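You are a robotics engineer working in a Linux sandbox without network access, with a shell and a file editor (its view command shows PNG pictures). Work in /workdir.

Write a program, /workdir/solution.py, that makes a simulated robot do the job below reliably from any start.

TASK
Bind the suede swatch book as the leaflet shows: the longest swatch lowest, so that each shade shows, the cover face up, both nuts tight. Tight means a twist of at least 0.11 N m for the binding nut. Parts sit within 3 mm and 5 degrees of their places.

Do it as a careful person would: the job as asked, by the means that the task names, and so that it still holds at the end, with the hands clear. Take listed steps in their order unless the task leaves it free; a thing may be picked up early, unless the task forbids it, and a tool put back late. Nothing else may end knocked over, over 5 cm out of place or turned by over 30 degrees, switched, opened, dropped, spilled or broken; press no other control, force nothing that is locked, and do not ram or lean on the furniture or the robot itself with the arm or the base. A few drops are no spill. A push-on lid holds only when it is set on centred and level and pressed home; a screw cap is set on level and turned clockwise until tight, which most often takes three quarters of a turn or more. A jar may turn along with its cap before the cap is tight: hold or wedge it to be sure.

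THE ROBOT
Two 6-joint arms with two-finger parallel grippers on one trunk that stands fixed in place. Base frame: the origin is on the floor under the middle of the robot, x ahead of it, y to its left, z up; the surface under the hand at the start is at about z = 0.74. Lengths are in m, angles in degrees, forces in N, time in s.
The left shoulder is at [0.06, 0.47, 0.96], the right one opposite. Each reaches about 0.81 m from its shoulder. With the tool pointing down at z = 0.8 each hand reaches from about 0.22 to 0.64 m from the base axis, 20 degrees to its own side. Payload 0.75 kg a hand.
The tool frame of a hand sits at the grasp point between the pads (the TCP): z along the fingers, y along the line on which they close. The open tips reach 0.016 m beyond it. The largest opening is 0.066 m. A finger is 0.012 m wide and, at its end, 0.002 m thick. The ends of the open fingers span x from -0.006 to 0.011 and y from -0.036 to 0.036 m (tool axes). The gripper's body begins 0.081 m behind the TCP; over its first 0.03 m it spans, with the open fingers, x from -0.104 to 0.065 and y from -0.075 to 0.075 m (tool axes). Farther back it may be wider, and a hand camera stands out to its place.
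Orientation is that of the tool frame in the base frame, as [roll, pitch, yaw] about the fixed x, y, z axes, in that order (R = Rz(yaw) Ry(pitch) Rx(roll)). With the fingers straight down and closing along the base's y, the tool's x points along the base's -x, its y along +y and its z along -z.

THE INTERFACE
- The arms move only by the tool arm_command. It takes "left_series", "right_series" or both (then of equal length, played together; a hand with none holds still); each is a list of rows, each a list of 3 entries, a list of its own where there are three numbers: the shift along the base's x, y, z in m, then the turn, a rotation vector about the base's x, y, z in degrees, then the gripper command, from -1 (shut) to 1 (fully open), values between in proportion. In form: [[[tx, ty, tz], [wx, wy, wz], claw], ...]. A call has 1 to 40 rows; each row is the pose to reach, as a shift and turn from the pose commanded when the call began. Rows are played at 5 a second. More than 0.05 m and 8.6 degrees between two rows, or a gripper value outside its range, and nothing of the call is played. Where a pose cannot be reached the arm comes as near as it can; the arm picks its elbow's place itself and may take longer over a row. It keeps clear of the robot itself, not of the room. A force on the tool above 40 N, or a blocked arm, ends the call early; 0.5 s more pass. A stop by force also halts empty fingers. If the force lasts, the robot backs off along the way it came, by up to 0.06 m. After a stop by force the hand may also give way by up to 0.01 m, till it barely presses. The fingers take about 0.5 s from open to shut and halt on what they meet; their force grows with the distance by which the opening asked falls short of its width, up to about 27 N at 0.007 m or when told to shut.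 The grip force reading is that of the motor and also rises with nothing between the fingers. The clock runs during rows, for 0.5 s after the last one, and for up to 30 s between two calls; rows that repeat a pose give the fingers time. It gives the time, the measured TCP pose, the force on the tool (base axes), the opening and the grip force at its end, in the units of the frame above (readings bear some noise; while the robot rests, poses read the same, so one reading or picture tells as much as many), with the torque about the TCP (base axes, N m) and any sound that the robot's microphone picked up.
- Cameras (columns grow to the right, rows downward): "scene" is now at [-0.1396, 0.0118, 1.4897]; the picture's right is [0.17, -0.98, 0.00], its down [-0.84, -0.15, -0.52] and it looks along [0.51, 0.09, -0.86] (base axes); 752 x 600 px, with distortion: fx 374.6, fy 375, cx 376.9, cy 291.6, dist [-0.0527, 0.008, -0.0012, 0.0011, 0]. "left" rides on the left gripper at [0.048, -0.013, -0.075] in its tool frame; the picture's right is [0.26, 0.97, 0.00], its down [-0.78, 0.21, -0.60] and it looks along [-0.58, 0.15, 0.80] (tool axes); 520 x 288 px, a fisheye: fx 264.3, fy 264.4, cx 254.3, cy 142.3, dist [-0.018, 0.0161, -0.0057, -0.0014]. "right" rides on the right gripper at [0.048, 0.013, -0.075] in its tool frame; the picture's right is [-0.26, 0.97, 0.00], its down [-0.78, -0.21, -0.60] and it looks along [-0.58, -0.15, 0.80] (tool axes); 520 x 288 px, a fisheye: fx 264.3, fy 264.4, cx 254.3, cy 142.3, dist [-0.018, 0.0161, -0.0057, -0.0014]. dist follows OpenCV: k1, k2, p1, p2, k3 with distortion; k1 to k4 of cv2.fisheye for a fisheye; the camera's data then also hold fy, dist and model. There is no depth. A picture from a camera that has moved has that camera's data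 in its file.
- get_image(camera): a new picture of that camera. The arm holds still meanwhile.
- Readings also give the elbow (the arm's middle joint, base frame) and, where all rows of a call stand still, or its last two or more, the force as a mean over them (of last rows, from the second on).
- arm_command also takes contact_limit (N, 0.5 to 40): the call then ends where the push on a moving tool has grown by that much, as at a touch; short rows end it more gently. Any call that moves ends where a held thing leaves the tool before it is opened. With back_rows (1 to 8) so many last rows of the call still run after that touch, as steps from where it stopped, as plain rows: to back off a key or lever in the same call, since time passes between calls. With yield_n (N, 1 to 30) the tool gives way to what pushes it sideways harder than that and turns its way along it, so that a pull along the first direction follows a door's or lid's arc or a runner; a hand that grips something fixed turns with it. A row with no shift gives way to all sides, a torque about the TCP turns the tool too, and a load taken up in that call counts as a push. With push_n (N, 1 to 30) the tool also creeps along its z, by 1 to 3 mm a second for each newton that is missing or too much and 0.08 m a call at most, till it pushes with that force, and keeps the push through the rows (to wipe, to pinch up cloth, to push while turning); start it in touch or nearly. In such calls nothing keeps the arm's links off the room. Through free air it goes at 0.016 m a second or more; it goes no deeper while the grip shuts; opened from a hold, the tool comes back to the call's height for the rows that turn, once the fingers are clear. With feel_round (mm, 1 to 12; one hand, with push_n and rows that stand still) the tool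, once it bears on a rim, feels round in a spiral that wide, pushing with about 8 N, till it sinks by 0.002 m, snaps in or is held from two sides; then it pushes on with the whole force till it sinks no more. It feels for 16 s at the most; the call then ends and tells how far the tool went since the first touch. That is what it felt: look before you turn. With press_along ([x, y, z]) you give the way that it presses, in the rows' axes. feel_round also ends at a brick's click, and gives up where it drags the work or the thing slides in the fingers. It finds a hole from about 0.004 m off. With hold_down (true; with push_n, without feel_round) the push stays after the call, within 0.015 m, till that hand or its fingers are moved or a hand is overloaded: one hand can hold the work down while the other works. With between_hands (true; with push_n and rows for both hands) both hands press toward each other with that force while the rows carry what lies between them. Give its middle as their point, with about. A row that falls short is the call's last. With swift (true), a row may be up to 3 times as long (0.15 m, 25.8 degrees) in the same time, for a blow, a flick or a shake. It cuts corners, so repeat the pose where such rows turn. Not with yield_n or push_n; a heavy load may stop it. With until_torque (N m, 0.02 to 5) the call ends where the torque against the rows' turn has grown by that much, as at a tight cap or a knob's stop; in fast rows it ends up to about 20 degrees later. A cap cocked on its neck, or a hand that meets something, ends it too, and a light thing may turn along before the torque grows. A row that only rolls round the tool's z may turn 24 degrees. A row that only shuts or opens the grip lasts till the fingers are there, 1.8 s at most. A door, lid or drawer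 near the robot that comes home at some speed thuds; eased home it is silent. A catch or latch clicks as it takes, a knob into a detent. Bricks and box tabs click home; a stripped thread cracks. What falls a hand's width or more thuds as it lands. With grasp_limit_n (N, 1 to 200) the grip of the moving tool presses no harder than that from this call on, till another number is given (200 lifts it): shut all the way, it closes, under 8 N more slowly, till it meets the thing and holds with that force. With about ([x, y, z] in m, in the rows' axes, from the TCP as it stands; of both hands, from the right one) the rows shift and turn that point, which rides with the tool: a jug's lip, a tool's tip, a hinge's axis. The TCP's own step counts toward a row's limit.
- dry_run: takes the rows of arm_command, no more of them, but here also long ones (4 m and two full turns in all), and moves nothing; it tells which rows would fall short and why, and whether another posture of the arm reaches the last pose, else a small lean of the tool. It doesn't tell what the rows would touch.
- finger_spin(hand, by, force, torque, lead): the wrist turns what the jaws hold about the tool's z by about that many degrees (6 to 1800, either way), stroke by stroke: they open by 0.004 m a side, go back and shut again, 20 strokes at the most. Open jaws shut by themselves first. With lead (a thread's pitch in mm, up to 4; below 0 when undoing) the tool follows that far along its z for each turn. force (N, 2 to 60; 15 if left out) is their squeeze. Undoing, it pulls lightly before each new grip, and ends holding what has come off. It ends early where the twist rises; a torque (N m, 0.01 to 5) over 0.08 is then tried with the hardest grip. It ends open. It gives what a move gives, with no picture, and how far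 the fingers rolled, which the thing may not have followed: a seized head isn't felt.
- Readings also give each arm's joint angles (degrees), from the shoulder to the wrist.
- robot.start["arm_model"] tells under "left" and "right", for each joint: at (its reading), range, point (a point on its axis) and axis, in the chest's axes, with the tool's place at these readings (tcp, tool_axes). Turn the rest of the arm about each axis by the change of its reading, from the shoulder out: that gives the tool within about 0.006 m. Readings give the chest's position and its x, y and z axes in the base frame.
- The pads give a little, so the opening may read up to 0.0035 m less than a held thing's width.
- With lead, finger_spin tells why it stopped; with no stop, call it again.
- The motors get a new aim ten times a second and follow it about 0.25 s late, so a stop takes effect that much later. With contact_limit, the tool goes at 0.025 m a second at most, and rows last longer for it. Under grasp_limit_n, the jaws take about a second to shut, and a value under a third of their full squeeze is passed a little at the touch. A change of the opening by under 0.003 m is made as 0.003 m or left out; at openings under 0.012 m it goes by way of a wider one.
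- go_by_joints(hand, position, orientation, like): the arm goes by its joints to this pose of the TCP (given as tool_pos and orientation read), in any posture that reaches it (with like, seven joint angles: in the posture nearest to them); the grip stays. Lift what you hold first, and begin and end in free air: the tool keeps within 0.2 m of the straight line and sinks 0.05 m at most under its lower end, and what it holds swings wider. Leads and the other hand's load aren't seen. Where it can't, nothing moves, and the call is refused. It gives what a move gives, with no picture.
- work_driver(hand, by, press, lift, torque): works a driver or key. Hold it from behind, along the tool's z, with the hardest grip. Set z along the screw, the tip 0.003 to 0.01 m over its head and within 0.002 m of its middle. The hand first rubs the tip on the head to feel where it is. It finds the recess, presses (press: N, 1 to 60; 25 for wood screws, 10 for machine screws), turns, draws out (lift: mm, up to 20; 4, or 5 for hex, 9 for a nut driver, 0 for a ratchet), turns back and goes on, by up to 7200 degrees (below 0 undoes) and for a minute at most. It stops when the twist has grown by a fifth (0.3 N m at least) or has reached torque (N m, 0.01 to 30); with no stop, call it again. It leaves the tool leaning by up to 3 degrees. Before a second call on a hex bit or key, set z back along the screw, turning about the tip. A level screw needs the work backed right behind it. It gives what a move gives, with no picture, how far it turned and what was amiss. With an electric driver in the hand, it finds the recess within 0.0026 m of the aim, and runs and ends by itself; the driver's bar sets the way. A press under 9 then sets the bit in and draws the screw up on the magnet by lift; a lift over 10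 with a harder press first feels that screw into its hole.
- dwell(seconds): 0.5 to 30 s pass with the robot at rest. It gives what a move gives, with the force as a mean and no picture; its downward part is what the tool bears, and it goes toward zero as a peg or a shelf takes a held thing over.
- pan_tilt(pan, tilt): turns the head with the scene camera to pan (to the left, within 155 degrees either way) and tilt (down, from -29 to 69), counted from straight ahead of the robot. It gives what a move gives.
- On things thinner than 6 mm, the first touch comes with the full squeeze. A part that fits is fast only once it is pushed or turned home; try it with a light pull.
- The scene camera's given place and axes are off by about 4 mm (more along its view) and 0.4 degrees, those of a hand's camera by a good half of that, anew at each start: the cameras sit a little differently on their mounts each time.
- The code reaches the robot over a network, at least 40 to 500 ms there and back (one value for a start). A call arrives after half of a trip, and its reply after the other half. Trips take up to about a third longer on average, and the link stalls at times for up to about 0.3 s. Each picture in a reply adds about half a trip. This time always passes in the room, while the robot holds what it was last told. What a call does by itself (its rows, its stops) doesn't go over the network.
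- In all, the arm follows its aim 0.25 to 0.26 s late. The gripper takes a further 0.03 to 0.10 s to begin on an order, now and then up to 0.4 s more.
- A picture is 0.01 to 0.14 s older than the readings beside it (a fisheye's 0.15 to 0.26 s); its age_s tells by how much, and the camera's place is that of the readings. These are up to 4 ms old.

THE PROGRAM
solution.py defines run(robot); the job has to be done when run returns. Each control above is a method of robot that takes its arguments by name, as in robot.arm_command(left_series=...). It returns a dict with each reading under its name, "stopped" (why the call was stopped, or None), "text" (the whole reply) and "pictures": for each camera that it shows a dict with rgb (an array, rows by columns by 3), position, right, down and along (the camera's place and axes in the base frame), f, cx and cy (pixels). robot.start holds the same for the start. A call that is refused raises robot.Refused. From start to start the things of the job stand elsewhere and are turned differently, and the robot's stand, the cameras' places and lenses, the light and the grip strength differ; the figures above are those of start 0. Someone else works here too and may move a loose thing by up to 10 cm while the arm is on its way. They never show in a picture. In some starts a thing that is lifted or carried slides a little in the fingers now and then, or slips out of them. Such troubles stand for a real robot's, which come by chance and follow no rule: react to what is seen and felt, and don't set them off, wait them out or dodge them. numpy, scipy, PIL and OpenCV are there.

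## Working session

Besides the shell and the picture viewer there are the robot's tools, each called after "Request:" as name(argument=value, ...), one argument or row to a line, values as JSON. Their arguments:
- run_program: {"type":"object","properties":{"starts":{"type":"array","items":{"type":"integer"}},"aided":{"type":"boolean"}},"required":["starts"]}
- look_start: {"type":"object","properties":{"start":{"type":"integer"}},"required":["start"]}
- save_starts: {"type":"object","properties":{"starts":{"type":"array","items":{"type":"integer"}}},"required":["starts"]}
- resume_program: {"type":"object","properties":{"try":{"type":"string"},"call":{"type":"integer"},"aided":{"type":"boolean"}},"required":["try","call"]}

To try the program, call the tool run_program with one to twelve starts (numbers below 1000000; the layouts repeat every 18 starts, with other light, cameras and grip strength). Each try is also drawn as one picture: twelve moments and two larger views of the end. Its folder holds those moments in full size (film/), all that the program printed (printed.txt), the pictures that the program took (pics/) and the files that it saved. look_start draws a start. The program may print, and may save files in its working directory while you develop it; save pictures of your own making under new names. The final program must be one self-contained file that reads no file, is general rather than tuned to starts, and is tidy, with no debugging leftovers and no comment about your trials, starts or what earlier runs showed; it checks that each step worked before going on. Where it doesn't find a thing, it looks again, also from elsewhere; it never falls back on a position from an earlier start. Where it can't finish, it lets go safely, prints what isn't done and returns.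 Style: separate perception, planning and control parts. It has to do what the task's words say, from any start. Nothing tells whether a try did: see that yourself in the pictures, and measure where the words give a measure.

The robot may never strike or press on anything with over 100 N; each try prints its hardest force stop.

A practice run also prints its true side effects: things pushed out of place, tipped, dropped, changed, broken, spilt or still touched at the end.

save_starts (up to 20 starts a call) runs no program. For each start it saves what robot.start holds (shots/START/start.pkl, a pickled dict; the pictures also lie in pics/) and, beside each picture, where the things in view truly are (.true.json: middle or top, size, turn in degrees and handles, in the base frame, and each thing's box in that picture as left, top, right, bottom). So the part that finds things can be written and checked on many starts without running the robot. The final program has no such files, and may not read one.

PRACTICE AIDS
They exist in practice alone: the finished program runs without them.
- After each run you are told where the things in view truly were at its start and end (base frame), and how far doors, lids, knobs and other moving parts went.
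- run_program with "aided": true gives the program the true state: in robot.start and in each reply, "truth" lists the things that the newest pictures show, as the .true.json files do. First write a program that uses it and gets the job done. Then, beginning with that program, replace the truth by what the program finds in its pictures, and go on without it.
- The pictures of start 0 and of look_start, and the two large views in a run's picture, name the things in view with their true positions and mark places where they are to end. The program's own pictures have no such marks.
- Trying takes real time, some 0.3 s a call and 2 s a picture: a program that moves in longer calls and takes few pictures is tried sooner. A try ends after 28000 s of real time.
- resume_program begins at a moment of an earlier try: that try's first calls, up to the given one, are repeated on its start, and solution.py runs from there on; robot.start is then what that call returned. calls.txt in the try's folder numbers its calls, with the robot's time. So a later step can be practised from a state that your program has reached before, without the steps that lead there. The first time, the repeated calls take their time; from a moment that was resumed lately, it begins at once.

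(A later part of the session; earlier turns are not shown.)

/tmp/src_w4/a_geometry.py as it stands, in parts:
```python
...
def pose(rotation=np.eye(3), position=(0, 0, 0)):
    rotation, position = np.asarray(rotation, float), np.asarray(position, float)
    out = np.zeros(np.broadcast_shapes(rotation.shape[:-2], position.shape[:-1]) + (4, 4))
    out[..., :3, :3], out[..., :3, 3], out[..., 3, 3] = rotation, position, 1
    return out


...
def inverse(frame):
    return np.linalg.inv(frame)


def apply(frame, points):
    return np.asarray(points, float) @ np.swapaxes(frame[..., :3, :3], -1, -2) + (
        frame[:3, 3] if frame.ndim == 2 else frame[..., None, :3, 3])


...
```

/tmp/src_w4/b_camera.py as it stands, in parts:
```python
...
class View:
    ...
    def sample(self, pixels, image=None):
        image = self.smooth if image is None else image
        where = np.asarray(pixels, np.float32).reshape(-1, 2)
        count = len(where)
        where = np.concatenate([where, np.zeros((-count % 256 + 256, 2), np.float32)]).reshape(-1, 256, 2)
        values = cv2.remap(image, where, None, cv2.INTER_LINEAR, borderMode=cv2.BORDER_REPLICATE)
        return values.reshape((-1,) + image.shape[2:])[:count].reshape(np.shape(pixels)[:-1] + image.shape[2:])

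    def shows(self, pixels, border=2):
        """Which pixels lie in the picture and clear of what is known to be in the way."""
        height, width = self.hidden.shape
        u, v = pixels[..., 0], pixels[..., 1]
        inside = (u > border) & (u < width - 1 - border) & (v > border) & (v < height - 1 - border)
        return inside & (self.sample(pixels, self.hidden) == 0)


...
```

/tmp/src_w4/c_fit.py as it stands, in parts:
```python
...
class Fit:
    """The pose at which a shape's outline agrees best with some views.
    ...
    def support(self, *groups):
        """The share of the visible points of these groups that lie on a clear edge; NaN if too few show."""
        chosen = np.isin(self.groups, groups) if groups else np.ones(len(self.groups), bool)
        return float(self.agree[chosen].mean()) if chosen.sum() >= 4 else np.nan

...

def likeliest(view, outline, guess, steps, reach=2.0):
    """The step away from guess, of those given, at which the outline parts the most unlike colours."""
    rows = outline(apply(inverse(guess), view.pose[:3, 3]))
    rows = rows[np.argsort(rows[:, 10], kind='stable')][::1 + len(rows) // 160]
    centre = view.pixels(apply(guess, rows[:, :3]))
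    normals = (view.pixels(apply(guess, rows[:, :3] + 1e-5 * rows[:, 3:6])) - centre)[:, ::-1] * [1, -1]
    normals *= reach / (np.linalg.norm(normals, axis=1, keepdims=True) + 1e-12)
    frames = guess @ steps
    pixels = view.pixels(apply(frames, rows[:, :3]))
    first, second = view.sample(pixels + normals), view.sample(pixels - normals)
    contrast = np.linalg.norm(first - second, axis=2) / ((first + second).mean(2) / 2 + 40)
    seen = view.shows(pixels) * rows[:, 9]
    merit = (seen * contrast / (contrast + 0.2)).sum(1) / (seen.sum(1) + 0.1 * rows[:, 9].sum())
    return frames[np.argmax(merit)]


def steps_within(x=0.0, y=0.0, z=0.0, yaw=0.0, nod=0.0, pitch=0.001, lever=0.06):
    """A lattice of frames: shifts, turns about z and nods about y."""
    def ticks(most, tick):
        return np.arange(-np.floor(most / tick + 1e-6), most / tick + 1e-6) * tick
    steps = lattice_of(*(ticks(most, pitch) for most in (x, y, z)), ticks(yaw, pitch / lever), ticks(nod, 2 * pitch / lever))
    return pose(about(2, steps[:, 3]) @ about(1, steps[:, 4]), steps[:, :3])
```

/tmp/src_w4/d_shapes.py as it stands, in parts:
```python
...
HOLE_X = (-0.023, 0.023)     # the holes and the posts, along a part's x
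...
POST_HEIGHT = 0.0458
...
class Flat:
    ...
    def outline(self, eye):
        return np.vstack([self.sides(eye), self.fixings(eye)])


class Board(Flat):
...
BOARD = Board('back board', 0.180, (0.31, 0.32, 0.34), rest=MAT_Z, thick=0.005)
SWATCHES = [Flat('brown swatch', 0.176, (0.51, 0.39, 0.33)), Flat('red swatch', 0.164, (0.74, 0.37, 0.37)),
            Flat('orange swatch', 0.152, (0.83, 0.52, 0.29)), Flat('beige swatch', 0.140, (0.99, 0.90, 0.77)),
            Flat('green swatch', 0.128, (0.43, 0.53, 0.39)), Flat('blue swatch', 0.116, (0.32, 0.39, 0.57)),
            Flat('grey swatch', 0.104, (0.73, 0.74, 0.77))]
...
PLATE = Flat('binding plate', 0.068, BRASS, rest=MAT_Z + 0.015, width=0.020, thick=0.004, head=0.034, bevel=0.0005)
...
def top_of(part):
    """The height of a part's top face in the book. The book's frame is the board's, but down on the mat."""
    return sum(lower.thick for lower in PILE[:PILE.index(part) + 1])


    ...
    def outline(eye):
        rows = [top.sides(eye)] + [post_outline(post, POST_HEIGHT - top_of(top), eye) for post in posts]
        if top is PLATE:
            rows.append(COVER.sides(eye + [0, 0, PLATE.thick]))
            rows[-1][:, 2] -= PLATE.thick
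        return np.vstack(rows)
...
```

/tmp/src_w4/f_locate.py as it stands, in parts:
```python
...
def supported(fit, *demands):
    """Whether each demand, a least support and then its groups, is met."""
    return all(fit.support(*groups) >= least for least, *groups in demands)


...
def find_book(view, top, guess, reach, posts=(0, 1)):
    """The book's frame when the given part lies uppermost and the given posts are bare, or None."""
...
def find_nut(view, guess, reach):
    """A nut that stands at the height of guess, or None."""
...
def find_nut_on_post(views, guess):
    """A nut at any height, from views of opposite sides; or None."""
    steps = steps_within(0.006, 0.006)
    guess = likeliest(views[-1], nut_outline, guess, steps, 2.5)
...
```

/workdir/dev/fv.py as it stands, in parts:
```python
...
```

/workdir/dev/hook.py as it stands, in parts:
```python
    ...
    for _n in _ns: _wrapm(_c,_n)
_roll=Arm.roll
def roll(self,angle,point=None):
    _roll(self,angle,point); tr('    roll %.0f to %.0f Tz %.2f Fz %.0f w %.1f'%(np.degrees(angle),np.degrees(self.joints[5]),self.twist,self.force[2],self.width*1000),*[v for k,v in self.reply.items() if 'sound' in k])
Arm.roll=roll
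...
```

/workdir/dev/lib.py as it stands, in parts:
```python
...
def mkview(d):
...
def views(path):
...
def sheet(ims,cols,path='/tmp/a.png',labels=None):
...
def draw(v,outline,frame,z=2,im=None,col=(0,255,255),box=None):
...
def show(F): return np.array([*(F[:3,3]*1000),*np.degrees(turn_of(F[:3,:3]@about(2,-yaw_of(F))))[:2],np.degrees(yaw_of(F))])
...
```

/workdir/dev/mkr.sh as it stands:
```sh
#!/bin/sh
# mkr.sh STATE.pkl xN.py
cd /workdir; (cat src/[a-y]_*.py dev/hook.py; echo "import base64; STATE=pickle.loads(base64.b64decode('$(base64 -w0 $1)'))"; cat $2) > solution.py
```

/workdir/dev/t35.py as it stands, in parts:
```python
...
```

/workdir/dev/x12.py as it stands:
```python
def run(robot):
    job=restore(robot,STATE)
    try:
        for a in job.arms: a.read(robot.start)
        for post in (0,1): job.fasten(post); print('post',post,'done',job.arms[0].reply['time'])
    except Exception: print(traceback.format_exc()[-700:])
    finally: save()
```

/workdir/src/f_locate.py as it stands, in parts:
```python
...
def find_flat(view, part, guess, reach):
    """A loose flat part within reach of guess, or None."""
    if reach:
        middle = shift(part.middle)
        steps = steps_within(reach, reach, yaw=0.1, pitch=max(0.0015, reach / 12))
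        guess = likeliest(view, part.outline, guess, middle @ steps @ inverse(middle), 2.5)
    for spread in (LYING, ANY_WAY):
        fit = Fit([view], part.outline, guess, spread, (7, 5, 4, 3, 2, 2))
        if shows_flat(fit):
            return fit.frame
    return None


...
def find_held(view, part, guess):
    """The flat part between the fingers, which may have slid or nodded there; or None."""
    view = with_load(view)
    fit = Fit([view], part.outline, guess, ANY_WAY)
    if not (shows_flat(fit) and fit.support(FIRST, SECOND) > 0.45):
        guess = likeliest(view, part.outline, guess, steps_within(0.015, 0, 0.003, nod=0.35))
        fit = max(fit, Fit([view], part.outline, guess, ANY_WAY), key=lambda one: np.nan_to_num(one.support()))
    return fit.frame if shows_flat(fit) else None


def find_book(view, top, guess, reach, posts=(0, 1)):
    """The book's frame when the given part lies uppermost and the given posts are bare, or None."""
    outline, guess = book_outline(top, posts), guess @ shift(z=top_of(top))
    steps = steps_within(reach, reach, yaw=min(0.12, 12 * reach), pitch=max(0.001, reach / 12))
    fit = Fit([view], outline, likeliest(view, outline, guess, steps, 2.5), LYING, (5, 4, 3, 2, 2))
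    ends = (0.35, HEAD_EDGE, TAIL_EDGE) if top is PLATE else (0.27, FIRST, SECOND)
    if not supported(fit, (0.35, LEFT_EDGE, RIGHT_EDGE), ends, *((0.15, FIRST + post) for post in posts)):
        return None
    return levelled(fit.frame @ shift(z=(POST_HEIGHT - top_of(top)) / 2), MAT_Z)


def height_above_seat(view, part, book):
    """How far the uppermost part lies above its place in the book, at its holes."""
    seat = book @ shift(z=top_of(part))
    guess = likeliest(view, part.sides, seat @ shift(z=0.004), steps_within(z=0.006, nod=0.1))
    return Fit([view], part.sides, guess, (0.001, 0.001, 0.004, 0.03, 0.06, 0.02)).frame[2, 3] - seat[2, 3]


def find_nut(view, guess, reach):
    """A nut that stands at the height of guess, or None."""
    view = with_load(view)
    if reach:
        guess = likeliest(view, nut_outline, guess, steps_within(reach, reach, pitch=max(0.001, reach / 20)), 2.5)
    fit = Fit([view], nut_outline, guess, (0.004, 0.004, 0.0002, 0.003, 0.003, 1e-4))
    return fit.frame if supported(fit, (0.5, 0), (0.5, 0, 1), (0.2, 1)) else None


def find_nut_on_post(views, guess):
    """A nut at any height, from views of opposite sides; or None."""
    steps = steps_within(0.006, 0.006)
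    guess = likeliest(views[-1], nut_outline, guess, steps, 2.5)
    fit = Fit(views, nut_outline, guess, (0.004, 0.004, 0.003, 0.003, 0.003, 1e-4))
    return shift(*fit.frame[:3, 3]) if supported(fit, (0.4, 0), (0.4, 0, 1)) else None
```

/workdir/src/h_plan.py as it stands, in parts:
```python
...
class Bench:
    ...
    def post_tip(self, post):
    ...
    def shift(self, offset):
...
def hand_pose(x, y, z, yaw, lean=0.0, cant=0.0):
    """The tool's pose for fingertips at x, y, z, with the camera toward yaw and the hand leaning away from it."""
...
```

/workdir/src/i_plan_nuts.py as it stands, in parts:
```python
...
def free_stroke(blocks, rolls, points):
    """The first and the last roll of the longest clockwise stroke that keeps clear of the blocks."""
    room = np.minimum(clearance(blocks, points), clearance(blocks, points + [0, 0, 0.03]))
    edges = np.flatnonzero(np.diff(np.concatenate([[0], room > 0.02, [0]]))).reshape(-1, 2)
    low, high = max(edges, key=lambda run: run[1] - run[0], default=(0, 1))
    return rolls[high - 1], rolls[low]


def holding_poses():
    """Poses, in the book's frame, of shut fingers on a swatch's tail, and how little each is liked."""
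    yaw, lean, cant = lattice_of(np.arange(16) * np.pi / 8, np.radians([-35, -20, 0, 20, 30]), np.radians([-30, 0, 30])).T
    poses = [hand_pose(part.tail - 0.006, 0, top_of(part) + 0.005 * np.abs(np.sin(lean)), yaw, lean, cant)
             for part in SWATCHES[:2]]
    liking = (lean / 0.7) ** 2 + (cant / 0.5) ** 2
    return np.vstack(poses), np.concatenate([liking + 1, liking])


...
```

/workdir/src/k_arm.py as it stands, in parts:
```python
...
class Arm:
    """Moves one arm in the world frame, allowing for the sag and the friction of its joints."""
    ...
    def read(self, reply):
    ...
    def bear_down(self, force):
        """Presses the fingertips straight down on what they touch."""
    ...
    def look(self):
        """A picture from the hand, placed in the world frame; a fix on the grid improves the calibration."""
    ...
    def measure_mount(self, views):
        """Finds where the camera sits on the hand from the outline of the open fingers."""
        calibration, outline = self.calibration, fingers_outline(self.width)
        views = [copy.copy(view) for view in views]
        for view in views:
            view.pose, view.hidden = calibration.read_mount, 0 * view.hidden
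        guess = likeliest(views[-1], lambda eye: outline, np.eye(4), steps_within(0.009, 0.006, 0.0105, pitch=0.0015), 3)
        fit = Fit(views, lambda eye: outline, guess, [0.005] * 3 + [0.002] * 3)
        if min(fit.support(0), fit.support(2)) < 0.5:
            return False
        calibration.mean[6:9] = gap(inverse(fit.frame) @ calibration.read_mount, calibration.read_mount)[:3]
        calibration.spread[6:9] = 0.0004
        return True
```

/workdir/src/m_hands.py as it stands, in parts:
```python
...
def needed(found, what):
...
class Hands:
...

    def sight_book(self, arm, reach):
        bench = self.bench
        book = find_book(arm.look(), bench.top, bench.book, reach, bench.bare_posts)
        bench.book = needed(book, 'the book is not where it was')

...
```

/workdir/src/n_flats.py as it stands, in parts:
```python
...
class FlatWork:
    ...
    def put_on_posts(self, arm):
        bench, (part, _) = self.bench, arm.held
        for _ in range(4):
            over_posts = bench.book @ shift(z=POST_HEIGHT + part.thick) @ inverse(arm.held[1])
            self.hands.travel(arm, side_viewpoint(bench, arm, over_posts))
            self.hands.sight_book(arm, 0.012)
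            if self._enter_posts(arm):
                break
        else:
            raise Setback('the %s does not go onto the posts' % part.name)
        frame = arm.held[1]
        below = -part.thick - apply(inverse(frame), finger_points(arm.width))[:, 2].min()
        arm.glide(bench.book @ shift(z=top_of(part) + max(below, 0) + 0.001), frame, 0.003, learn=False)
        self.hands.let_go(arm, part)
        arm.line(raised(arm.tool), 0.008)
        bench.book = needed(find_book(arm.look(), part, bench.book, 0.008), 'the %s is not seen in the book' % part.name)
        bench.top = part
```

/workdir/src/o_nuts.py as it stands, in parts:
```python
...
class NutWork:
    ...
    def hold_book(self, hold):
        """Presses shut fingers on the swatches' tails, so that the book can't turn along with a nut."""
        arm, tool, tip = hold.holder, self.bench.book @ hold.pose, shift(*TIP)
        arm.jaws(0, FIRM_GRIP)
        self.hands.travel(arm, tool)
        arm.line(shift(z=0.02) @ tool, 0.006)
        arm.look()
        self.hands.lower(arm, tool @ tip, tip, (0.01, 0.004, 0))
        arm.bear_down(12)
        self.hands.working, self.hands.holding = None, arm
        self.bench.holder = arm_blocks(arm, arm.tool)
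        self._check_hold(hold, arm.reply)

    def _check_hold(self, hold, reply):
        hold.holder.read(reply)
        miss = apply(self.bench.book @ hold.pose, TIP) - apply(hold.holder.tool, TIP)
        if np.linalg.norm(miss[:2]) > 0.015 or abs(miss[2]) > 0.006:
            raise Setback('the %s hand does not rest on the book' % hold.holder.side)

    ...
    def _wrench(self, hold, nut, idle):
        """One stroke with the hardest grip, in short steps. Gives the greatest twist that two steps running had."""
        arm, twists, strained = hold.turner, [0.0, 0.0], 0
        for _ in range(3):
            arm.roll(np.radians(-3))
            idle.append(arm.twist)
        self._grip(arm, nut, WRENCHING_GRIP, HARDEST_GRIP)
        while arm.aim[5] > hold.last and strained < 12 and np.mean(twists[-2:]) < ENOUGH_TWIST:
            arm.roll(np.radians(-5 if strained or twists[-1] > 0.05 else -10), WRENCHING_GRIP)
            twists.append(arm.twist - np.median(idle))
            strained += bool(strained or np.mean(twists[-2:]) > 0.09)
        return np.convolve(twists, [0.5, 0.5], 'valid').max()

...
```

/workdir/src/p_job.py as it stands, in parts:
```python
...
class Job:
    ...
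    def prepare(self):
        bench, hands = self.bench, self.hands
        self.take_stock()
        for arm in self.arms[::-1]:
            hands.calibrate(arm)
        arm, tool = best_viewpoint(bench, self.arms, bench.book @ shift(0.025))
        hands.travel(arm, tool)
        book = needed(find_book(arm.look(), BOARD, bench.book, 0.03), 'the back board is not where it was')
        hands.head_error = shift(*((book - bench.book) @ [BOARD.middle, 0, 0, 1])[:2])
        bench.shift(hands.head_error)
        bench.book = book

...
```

View /workdir/runs/036_start3/film.png

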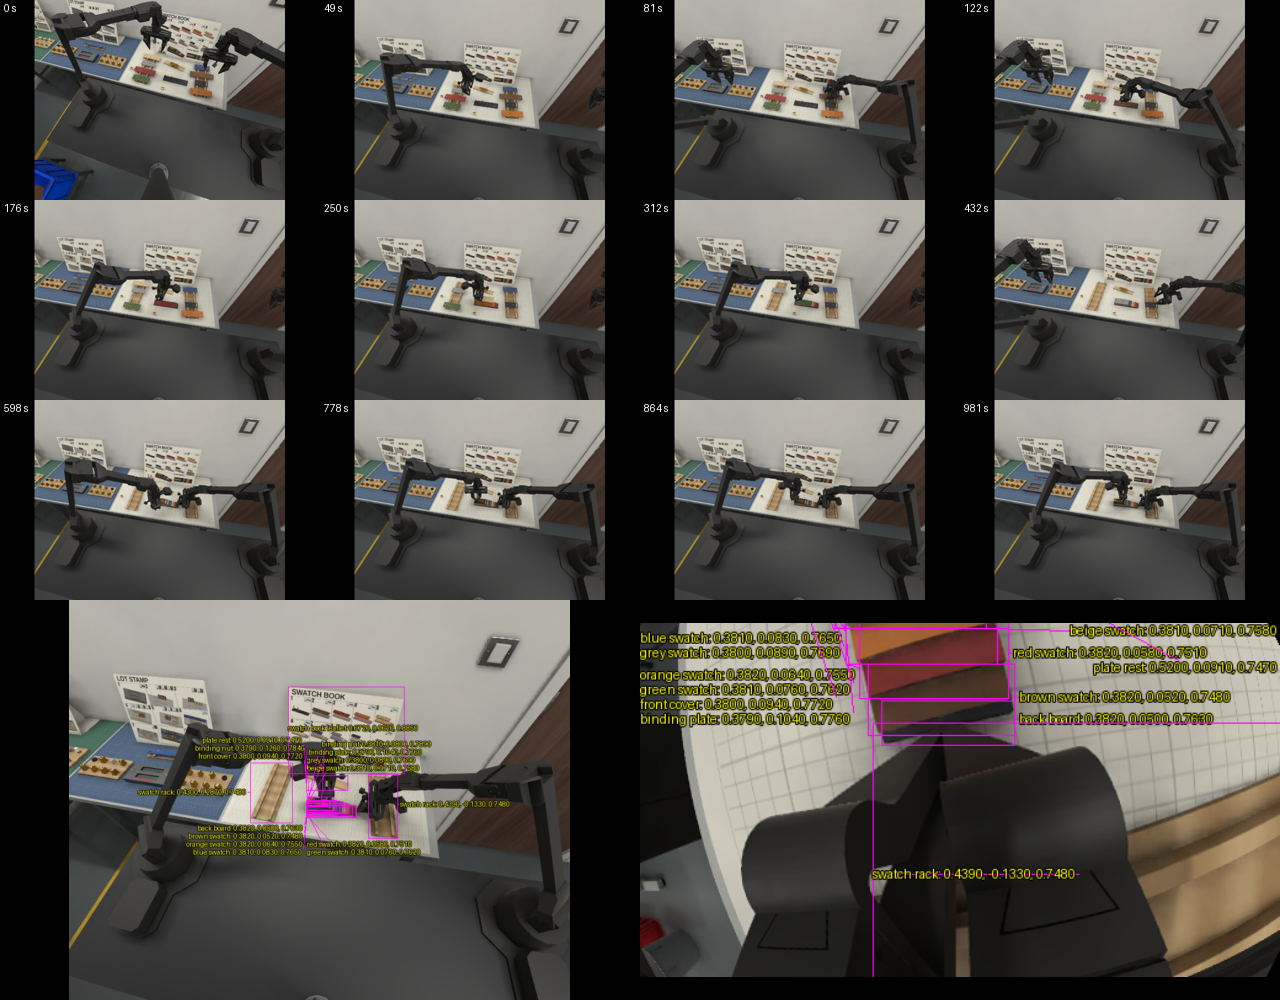

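```bash
cd /workdir && python - <<'EOF'
p='src/i_plan_nuts.py'; s=open(p).read()
s=s.replace("""    poses = [hand_pose(part.tail - 0.006, 0, top_of(part) + 0.005 * np.abs(np.sin(lean)), yaw, lean, cant)
             for part in SWATCHES[:2]]
    liking = (lean / 0.7) ** 2 + (cant / 0.5) ** 2
    return np.vstack(poses), np.concatenate([liking + 1, liking])
""","""    z = top_of(SWATCHES[1]) + 0.005 * np.abs(np.sin(lean))
    return hand_pose(SWATCHES[1].tail - 0.006, 0, z, yaw, lean, cant), (lean / 0.7) ** 2 + (cant / 0.5) ** 2
""")
s=s.replace("room > 0.02, [0]","room > 0.015, [0]")
open(p,'w').write(s)
p='src/o_nuts.py'; s=open(p).read()
s=s.replace("strained < 12","strained < 18").replace("abs(miss[2]) > 0.006","not -0.004 < miss[2] < 0.008")
open(p,'w').write(s)
p='dev/hook.py'; s=open(p).read()
s=s.replace("*[v for k,v in self.reply.items() if 'sound' in k])","'g%.0f'%self.reply[self.side+'_finger_force'],tru(self.reply),*[v for k,v in self.reply.items() if 'sound' in k])")
s=s.replace("_roll=Arm.roll\n","""def tru(reply): return [int(t['yaw']) for t in reply.get('truth') or [] if ('nut' in t['name'] and t['centre'][2]>.76) or 'plate'==t['name'][-5:]] or ''
_roll=Arm.roll
""")
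open(p,'w').write(s)
EOF
dev/mkr.sh runs/021_start3/state.pkl dev/x12.py; cd dev; python t35.py | grep '|' | cut -c1-150
```

```text
       | l c1.0 151..-148 lean29 nut(348,222) 0.1 0.1s | l c3.7 146..-43 lean41 nut(576,32) inf >l5.4 l29 (450,130) 3.0s
       | r c0.6 147..-152 lean29 nut(301,-67) 0.0 0.1s | r c8.8 149..19 lean41 nut(327,46) 2.2 0.5s
       | l c0.7 150..-149 lean29 nut(438,128) 0.0 0.1s | l c5.4 145..-14 lean41 nut(613,-146) inf >r5.6 l-20 (285,85) 2.1s
       | l c0.6 146..-153 lean29 nut(290,120) 0.0 0.1s | l c6.0 150..10 lean44 nut(396,402) 0.4 0.3s
       | l c0.8 153..-146 lean29 nut(414,121) 0.0 0.1s | l c3.6 149..-40 lean41 nut(407,165) 0.0 0.3s
       | l c1.0 154..-145 lean29 nut(345,205) 0.1 0.2s | l c3.6 149..-40 lean41 nut(478,29) inf >l1.9 l14 (435,115) 2.3s
       | r c0.6 154..-145 lean29 nut(652,275) inf >l5.9 l29 (360,-49) 1.3s | r c8.4 146..26 lean41 nut(479,177) inf >l2.7 l14 (360,-34) 1.7s
       | l c1.1 153..-146 lean29 nut(309,186) 0.2 0.2s | l c3.8 148..-41 lean41 nut(580,150) inf >l2.0 l14 (510,235) 2.3s
       | l c0.6 151..-148 lean29 nut(479,229) 0.0 0.1s | l c8.2 153..23 lean41 nut(575,146) inf >l2.0 l14 (510,235) 2.4s
       | l c0.9 150..-149 lean29 nut(285,111) 0.4 0.1s | l c3.6 145..-44 lean41 nut(565,98) inf >l3.1 l14 (480,175) 2.7s
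       | l c0.7 148..-151 lean29 nut(302,156) 0.1 0.1s | l c3.3 154..-45 lean41 nut(653,-171) inf >r6.3 l29 (375,25) 2.1s
       | l c0.8 150..-149 lean29 nut(372,17) 0.6 0.1s | l c3.6 146..-43 lean41 nut(513,85) inf >l1.5 l14 (465,145) 1.8s
       | l c1.1 153..-146 lean29 nut(416,4) 2.8 0.2s | l c3.8 148..-41 lean41 nut(615,-169) inf >r5.2 l-20 (390,10) 2.6s
       | l c1.5 146..-153 lean29 nut(372,202) 0.0 0.0s | l c5.6 152..-17 lean44 nut(512,222) 0.0 0.1s
       | l c0.6 151..-148 lean29 nut(443,230) 0.0 0.1s | l c8.9 153..33 lean44 nut(470,49) inf >l1.3 l14 (420,100) 2.0s
       | l c0.7 149..-150 lean29 nut(619,421) 0.9 0.1s | l c3.6 145..-44 lean41 nut(612,-188) inf >r4.2 l14 (360,25) 2.2s
       | l c1.4 145..-154 lean29 nut(439,124) 0.0 0.0s | l c4.0 151..-58 lean44 nut(303,275) 0.6 0.1s
       | l c1.4 152..-147 lean29 nut(332,189) 0.1 0.2s | l c4.1 147..-42 lean41 nut(296,63) 2.8 0.4s
```

Request:
resume_program(
  try="021_start3",
  call=307,
  aided=true,
)

```text
start 3: the program ran to its end; ended at 937 s after 229 calls; force stops 0; side effects: sb red is still touched; picture: runs/037_start3/film.png
truly, at the start (base frame, m): back board middle [0.382, 0.05, 0.763], turned -90.0 degrees; brown swatch middle [0.477, -0.129, 0.758], turned -85.0 degrees; red swatch middle [0.393, 0.288, 0.758], turned -92.0 degrees; orange swatch middle [0.327, -0.143, 0.758], turned -85.0 degrees; beige swatch middle [0.543, 0.284, 0.758], turned -92.0 degrees; green swatch middle [0.318, 0.29, 0.758], turned -92.0 degrees; blue swatch middle [0.552, -0.122, 0.758], turned -85.0 degrees; grey swatch middle [0.468, 0.286, 0.758], turned -92.0 degrees; front cover middle [0.402, -0.136, 0.758], turned -85.0 degrees; binding plate middle [0.52, 0.091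, 0.757], turned -103.0 degrees; binding nut middle [0.396, 0.402, 0.746], turned 162.0 degrees; binding nut middle [0.29, 0.12, 0.746], turned -153.0 degrees; swatch rack middle [0.44, -0.133, 0.748], turned -85.0 degrees; swatch rack middle [0.43, 0.287, 0.748], turned -92.0 degrees; plate rest middle [0.52, 0.091, 0.747], turned -103.0 degrees; swatch book leaflet middle [0.672, 0.062, 0.885], turned -91.0 degrees
truly, at the end (base frame, m): back board middle [0.388, 0.035, 0.763], turned -86.0 degrees; brown swatch middle [0.387, 0.037, 0.748], turned -86.0 degrees; red swatch middle [0.388, 0.043, 0.751], turned -86.0 degrees; orange swatch middle [0.387, 0.049, 0.755], turned -86.0 degrees; beige swatch middle [0.387, 0.056, 0.758], turned -87.0 degrees; green swatch middle [0.386, 0.061, 0.762], turned -87.0 degrees; blue swatch middle [0.386, 0.068, 0.765], turned -87.0 degrees; grey swatch middle [0.385, 0.073, 0.769], turned -86.0 degrees; front cover middle [0.385, 0.079, 0.772], turned -86.0 degrees; binding plate middle [0.384, 0.088, 0.776], turned -87.0 degrees; binding nut middle [0.386, 0.065, 0.789], turned 136.0 degrees; binding nut middle [0.383, 0.111, 0.784], turned 7.0 degrees; swatch rack middle [0.439, -0.133, 0.748], turned -85.0 degrees; plate rest middle [0.52, 0.091, 0.747], turned -103.0 degrees; swatch rack middle [0.43, 0.287, 0.748], turned -92.0 degrees; swatch book leaflet middle [0.672, 0.062, 0.885], turned -91.0 degrees
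post 0 done 860.8
tion.py", line 2114, in g
    try: r=f(self,*a,**k)
           ~^^^^^^^^^^^^^
  File "solution.py", line 1967, in tighten
    nut = self._wind_back(hold, post, nut)
  File "solution.py", line 2128, in _wind_back
    r=_wb(self,hold,post,nut); tr('  left %.1f'%((self.bench.capped[post]-NUT_SEAT)*1000),'off post',(r[:2,3]-self.bench.post_tip(post)[:2,3])*1000,'holder',(apply(hold.holder.tool,TIP)-apply(self.bench.book@hold.pose,TIP))*1000); return r
  File "solution.py", line 1931, in _wind_back
    nut = needed(find_nut_on_post(views, nut), 'the nut is not seen on its post')
  File "solution.py", line 1650, in needed
    raise Setback(what)
<run_path>.Setback: the nut is not seen on its post
```

```bash
cd /workdir; grep -v glide runs/037_start3/trace.txt | grep -v "roll 180\|roll 118" | cut -c1-120 | awk '/_wrench$/{n++} n!=1' | tail -70; tail -22 runs/037_start3/trace.txt | grep glide; cd dev; python fv.py 037 3 1 22 23 24 25 26 27 28 29
```

```text
hold_book
take left t=558 stretch 0.345
  find_nut v1  [-1.5 -1.0 -0.0 -0.0  0.0 -0.0] 0.86 0.77 nan nan nan nan
  find_nut v2  [-0.2 -0.2  0.0  0.0  0.0  0.0] 0.82 0.76 nan nan nan nan
  find_nut v3  [-0.0  1.4  0.1  0.0 -0.0 -0.0] 0.91 0.76 nan nan nan nan
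start_on_post
  find_book v4 binding plate [ 3.8 -0.0  0.0  0.0  0.0  0.5] 0.78 0.75 0.77 0.97 0.55 0.74
_enter_post
  find_nut v5  [ 0.0  0.1  0.1  0.0 -0.0 -0.0] 0.93 0.63 nan nan nan nan
 -> _enter_post True
    roll -300 to -151 Tz 0.11 Fz 3 w 18.9 g23 [-90, 66]
tighten
    roll 119 to -32 Tz -0.08 Fz -3 w 35.1 g0 [-90, 66]
  find_nut_on_post v7  [-0.9 -1.4 -0.6  0.0  0.0  0.0] 0.69 0.70 nan nan nan nan
  left 5.0 off post [-0.9 -1.4] holder [ 1.7 -1.7  0.8]
    roll -299 to -151 Tz 0.17 Fz 3 w 17.7 g22 [-89, 136]
  find_nut_on_post v9  [-0.9 -0.7 -0.8  0.0  0.0  0.0] 0.67 0.62 nan nan nan nan
  left 4.2 off post [-1.9 -2.1] holder [ 2.3 -2.4  0.8]
    roll -300 to -151 Tz 0.14 Fz 1 w 18.3 g21 [-89, -169]
    roll 121 to -32 Tz -0.08 Fz -3 w 35.1 g0 [-88, -169]
  find_nut_on_post v11  [-0.9 -0.7 -0.7  0.0  0.0  0.0] 0.61 0.68 nan nan nan nan
  left 3.5 off post [-2.8 -2.8] holder [ 2.8 -2.7  0.8]
    roll -299 to -151 Tz 0.14 Fz -0 w 18.3 g20 [-87, -100]
    roll 121 to -32 Tz -0.11 Fz -3 w 35.1 g0 [-87, -100]
  find_nut_on_post v13  [-2.3 -0.6 -0.8  0.0  0.0  0.0] 0.67 0.63 nan nan nan nan
  left 2.6 off post [-5.0 -3.4] holder [ 3.3 -3.3  0.8]
    roll -299 to -151 Tz 0.06 Fz 0 w 18.0 g23 [-87, -40]
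    roll 121 to -32 Tz -0.12 Fz -2 w 34.8 g0 [-87, -40]
  find_nut_on_post v15  [ 0.1 -0.3 -0.8  0.0  0.0  0.0] 0.60 0.57 nan nan nan nan
  left 1.8 off post [-4.9 -3.7] holder [ 3.8 -3.5  0.9]
    roll -300 to -151 Tz 0.11 Fz -0 w 18.9 g23 [-87, 20]
    roll 120 to -32 Tz -0.08 Fz -5 w 34.8 g0 [-87, 20]
  find_nut_on_post v17  [ 0.4 -0.2 -0.9  0.0  0.0  0.0] 0.60 0.59 nan nan nan nan
  left 0.9 off post [-4.5 -3.9] holder [ 4.2 -3.8  1.1]
_wrench
    roll -3 to 146 Tz 0.12 Fz -2 w 34.8 g0 [-88, 83]
    roll -3 to 143 Tz 0.09 Fz -2 w 34.8 g0 [-88, 83]
    roll -3 to 140 Tz 0.09 Fz -2 w 34.8 g0 [-88, 83]
    roll -10 to 131 Tz 0.10 Fz 0 w 18.6 g33 [-88, 74]
    roll -10 to 121 Tz 0.15 Fz -0 w 18.6 g33 [-88, 63]
    roll -10 to 110 Tz 0.13 Fz -0 w 18.6 g33 [-88, 53]
    roll -10 to 101 Tz 0.12 Fz -0 w 18.6 g33 [-88, 43]
    roll -10 to 91 Tz 0.11 Fz 0 w 18.6 g33 [-88, 33]
    roll -10 to 81 Tz 0.18 Fz 0 w 18.6 g33 [-88, 23]
    roll -5 to 76 Tz 0.18 Fz 0 w 18.6 g34 [-88, 18]
    roll -5 to 71 Tz 0.25 Fz -0 w 18.6 g33 [-89, 13]
    roll -5 to 66 Tz 0.28 Fz 0 w 18.6 g34 [-89, 9]
    roll -5 to 62 Tz 0.33 Fz 0 w 18.6 g33 [-89, 4]
 -> _wrench 0.20000000000000004
    roll -94 to -31 Tz 0.13 Fz -2 w 34.8 g0 [-89, 4]
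  find_nut_on_post v21  [ 3.8  0.2 -0.4  0.0  0.0  0.0] 0.68 0.66 nan nan nan nan
  left -0.1 off post [ 0.7 -4.4] holder [ 5.3 -4.4  1.0]
hold_book
take left t=861 stretch 0.342
  view 23 not fixed
  find_nut v23  [-2.3 -3.9  0.0 -0.0  0.0 -0.0] 0.76 0.85 nan nan nan nan
  find_nut v24  [-0.1 -0.7  0.0 -0.0  0.0 -0.0] 0.78 0.73 nan nan nan nan
  find_nut v25  [-0.3 -0.8 -0.1  0.0 -0.0 -0.0] 0.78 0.64 nan nan nan nan
start_on_post
  find_book v26 binding plate [7.6 0.7 0.0 0.0 0.0 1.6] 0.64 0.64 0.78 0.96 nan 0.63
_enter_post
  find_nut v27  [0.0 0.1 0.0 0.0 0.0 0.0] 0.69 0.69 nan nan nan nan
 -> _enter_post True
    roll -140 to 13 Tz 0.15 Fz 3 w 18.9 g22 [-87, 136, 7]
tighten
    roll -1 to 13 Tz 0.10 Fz -4 w 35.1 g0 [-87, 136, 7]
    roll 140 to 152 Tz -0.13 Fz -2 w 35.1 g0 [-87, 136, 7]
  find_nut_on_post v29  NONE 0.26 0.39 nan nan nan nan
 ! tighten Setback('the nut is not seen on its post')
    glide z9.1 [ 2.6  0.3  0.8  0.2 -0.2 -0.2] F [ 1.8 -0.2  2.4]
    glide z4.1 [ 1.6 -0.5 -0.3  0.0  0.1  0.0] F [ 1.2 -0.3  2.5]
    glide z0.1 [ 0.6 -0.6 -1.1  0.0  0.3  0.4] F [-1.7  0.6  2.1]
    glide z56.8 [ 3.0  2.0 -2.4  0.4 -0.8  0.1] F [-5.1  4.8  1.4]
    glide z51.8 [ 1.2  0.4 -2.4  0.0 -0.5  0.0] F [-0.3 -0.4  1.9]
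    glide z47.8 [ 0.3 -0.1  0.2 -0.1 -0.3 -0.0] F [-1.4  2.8  1.0]
    glide z42.8 [ 0.8  0.5  1.4 -0.0 -0.6 -0.0] F [-4.1  5.4  3.3]
```

View /tmp/a.png

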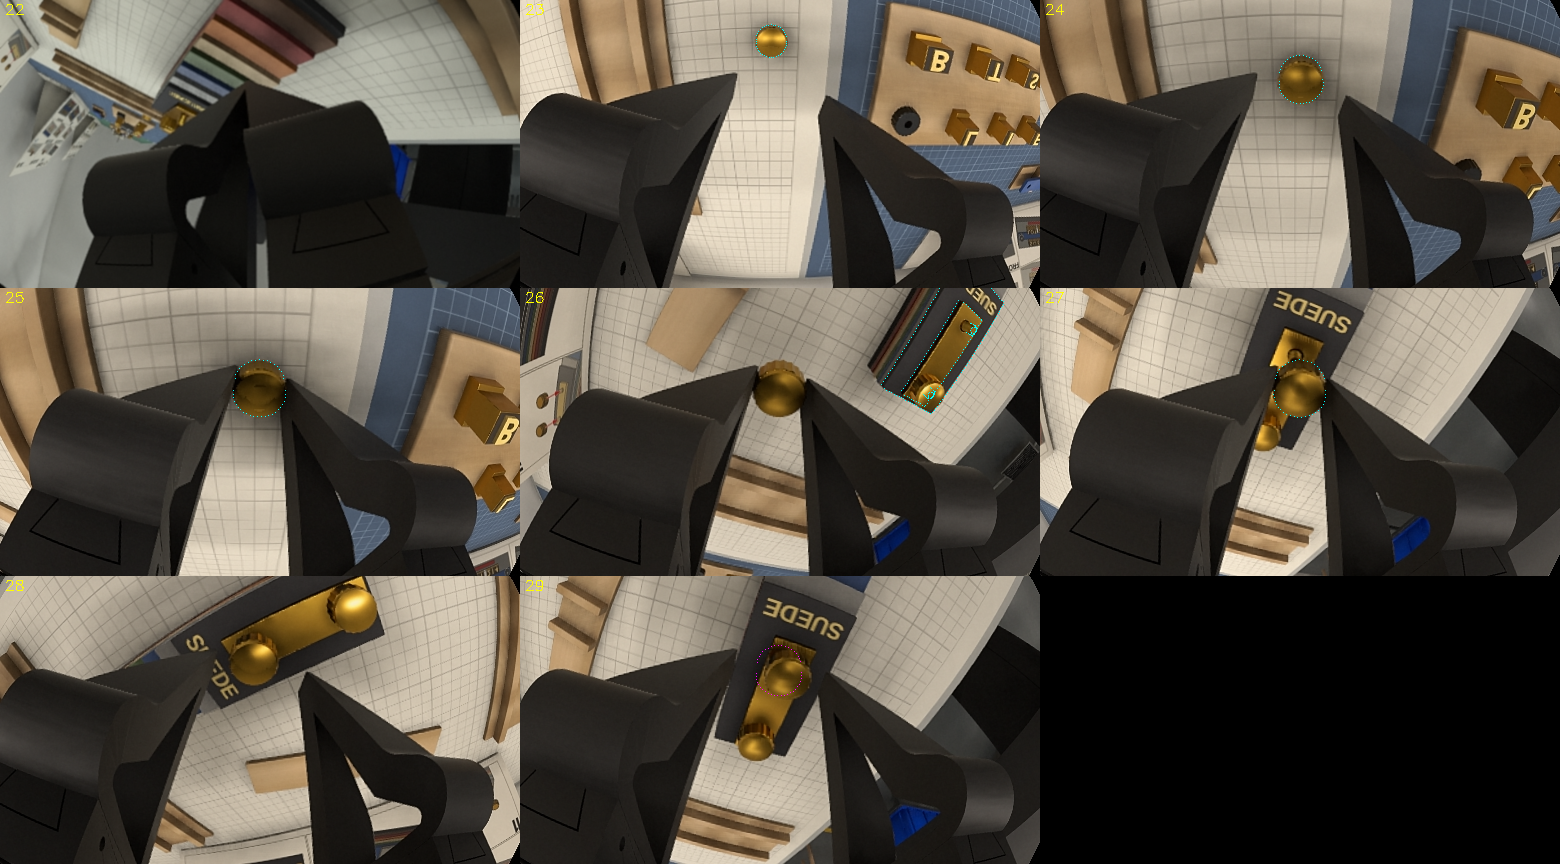

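```bash
cd /workdir && python - <<'EOF'
p='src/c_fit.py'; s=open(p).read()
a=s.index("def likeliest("); b=s.index("def steps_within")
s=s[:a]+'''def contrast_along(view, outline, guess, steps, reach):
    """For each step away from guess, how unlike the colours are that the outline parts there."""
    rows = outline(apply(inverse(guess), view.pose[:3, 3]))
    rows = rows[np.argsort(rows[:, 10], kind='stable')][::1 + len(rows) // 160]
    centre = view.pixels(apply(guess, rows[:, :3]))
    normals = (view.pixels(apply(guess, rows[:, :3] + 1e-5 * rows[:, 3:6])) - centre)[:, ::-1] * [1, -1]
    normals *= reach / (np.linalg.norm(normals, axis=1, keepdims=True) + 1e-12)
    pixels = view.pixels(apply(guess @ steps, rows[:, :3]))
    first, second = view.sample(pixels + normals), view.sample(pixels - normals)
    contrast = np.linalg.norm(first - second, axis=2) / ((first + second).mean(2) / 2 + 40)
    seen = view.shows(pixels) * rows[:, 9]
    return (seen * contrast / (contrast + 0.2)).sum(1) / (seen.sum(1) + 0.1 * rows[:, 9].sum())


def likeliest(views, outline, guess, steps, reach=2.5):
    """The frame, of those that lie the given steps from guess, at which the outline stands out the most."""
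    return guess @ steps[np.argmax(sum(contrast_along(view, outline, guess, steps, reach) for view in views))]


'''+s[b:]
open(p,'w').write(s)
p='src/f_locate.py'; s=open(p).read()
s=s.replace("likeliest(view, part.outline, guess, middle @ steps @ inverse(middle), 2.5)","likeliest([view], part.outline, guess, middle @ steps @ inverse(middle))")
s=s.replace("likeliest(view, part.outline, guess, steps_within(0.015, 0, 0.003, nod=0.35))","likeliest([view], part.outline, guess, steps_within(0.015, 0, 0.003, nod=0.35), 2)")
s=s.replace("def find_book(view, top","def find_book(views, top").replace("Fit([view], outline, likeliest(view, outline, guess, steps, 2.5)","Fit(views, outline, likeliest(views, outline, guess, steps)")
a=s.index("def height_above_seat"); b=s.index("def find_nut(")
s=s[:a]+s[b:]
s=s.replace("likeliest(view, nut_outline, guess, steps_within(reach, reach, pitch=max(0.001, reach / 20)), 2.5)","likeliest([view], nut_outline, guess, steps_within(reach, reach, pitch=max(0.001, reach / 20)))")
a=s.index("def find_nut_on_post")
s=s[:a]+'''def find_nut_on_post(views, tip):
    """The nut on the post whose tip is given, from views of unlike sides; or None."""
    guess = likeliest(views, nut_outline, tip @ shift(z=-0.005), steps_within(0.001, 0.001, 0.004, pitch=0.0005), 1.5)
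    fit = Fit(views, nut_outline, guess, (0.0005, 0.0005, 0.001, 0.003, 0.003, 1e-4), (3, 2, 2))
    return shift(*fit.frame[:3, 3]) if supported(fit, (0.4, 0), (0.4, 0, 1)) else None
'''
open(p,'w').write(s)
p='src/k_arm.py'; s=open(p).read()
s=s.replace("likeliest(views[-1], lambda eye","likeliest(views[-1:], lambda eye")
open(p,'w').write(s)
p='src/m_hands.py'; s=open(p).read()
s=s.replace("""    def sight_book(self, arm, reach):
        bench = self.bench
        book = find_book(arm.look(), bench.top""","""    def sight_book(self, views, reach):
        bench = self.bench
        book = find_book(views, bench.top""")
open(p,'w').write(s)
p='src/n_flats.py'; s=open(p).read()
s=s.replace("self.hands.sight_book(arm, 0.012)","self.hands.sight_book([arm.look()], 0.012)").replace("find_book(arm.look(), part,","find_book([arm.look()], part,")
open(p,'w').write(s)
p='src/p_job.py'; s=open(p).read()
s=s.replace("find_book(arm.look(), BOARD","find_book([arm.look()], BOARD")
open(p,'w').write(s)
p='src/o_nuts.py'; s=open(p).read()
s=s.replace("self.hands.sight_book(arm, 0.012)","self.hands.sight_book([arm.look()], 0.016)")
s=s.replace("""        self._check_hold(hold, arm.reply)
        nut = needed(find_nut_on_post(views, nut), 'the nut is not seen on its post')
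""","""        self.hands.sight_book(views, 0.008)
        self._check_hold(hold, arm.reply)
        nut = needed(find_nut_on_post(views, self.bench.post_tip(post)), 'the nut is not seen on its post')
""")
s=s.replace("arm.bear_down(12)","arm.bear_down(10)")
open(p,'w').write(s)
EOF
cat > dev/t36.py <<'EOF'
from lib import *
for run in ('036','037'):
    L=pickle.load(open(glob.glob('/workdir/runs/%s*/log.pkl'%run)[0],'rb')); V={e[2]['n']:mkview(e[2]) for e in L if e[0]=='view'}; ims=[]
    book=None; post=-1
    for e in L:
        if e[0]!='find': continue
        if e[1]=='find_book': book=e[4]; post+=1
        if e[1]=='find_nut_on_post':
            vs=[V[e[2]-1],V[e[2]]]; b=find_book(vs,PLATE,book,.008,[1] if post==0 else [])
            if b is None: print('nobook'); continue
            book=b; tip=book@shift(HOLE_X[post],0,POST_HEIGHT); N=find_nut_on_post(vs,tip)
            f=N is not None and Fit(vs,nut_outline,N,[1e-5]*6,(2,))
            print(run,e[2],show(book)[[0,1,5]],None if N is None else ((N-tip)[:3,3]*1000,'%.2f %.2f'%(f.support(0),f.support(1))),'old',None if e[4] is None else (e[4]-tip)[:3,3]*1000)
            if e[2] in (7,19,29):
                for v in vs:
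                    u=v.pixels(tip[:3,3]).astype(int); box=(u[0]-50,max(u[1]-50,0),u[0]+50,max(u[1]-50,0)+100); im=draw(v,nut_outline,tip if N is None else N,z=3,box=box); ims.append(im)
sheet(ims,6)
EOF
cd dev; python t36.py
```

```text
036 7 [389.30  99.23 -89.94] (array([-0.37,  0.25, -2.91]), '0.69 0.71') old [-0.36  0.26 -2.91]
036 9 [387.41  99.55 -89.14] (array([ 0.23,  0.16, -3.88]), '0.67 0.78') old [ 0.22  0.15 -3.87]
036 11 [387.02  99.65 -89.05] (array([-0.43,  0.22, -4.64]), '0.63 0.59') old [-0.41  0.23 -4.64]
036 13 [386.40  99.85 -88.68] (array([ 0.07,  0.17, -5.48]), '0.62 0.71') old [ 0.08  0.18 -5.50]
036 15 [385.81  99.91 -88.33] (array([ 0.51,  0.22, -6.28]), '0.69 0.63') old [ 0.52  0.22 -6.29]
036 17 [384.27 100.19 -87.74] (array([ 0.53,  0.15, -7.12]), '0.62 0.66') old [ 0.52  0.16 -7.12]
036 19 [385.15 100.35 -88.21] (array([-0.52,  0.02, -7.86]), '0.57 0.67') old [-0.52  0.02 -7.85]
036 21 [388.25 100.28 -89.87] (array([ 0.03,  0.21, -8.26]), '0.71 0.71') old [ 0.03  0.21 -8.26]
036 23 [389.43 100.44 -90.31] (array([-0.01,  0.13, -8.16]), '0.62 0.64') old [ 0.02  0.14 -8.17]
037 7 [390.51  93.88 -89.47] (array([-0.36,  0.24, -3.09]), '0.69 0.70') old [-0.38  0.24 -3.09]
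037 9 [389.35  93.27 -88.58] (array([ 0.21,  0.17, -3.90]), '0.66 0.62') old [ 0.22  0.18 -3.91]
037 11 [389.12  92.55 -88.22] (array([-0.29,  0.24, -4.64]), '0.61 0.68') old [-0.31  0.24 -4.65]
037 13 [386.73  92.02 -86.85] (array([ 0.37,  0.17, -5.49]), '0.67 0.63') old [ 0.36  0.17 -5.48]
037 15 [387.60  91.77 -87.18] (array([-0.50,  0.10, -6.33]), '0.60 0.57') old [-0.49  0.10 -6.33]
037 17 [387.16  91.43 -86.72] (array([ 0.48,  0.26, -7.19]), '0.60 0.58') old [ 0.48  0.26 -7.20]
037 19 [388.51  90.80 -86.93] (array([ 0.49,  0.15, -7.87]), '0.60 0.63') old [ 0.49  0.15 -7.87]
037 21 [391.99  90.84 -88.74] (array([ 0.09,  0.31, -8.23]), '0.68 0.66') old [ 0.10  0.31 -8.23]
037 29 [386.39  88.25 -86.33] (array([-0.05,  0.34, -2.66]), '0.73 0.57') old None
```

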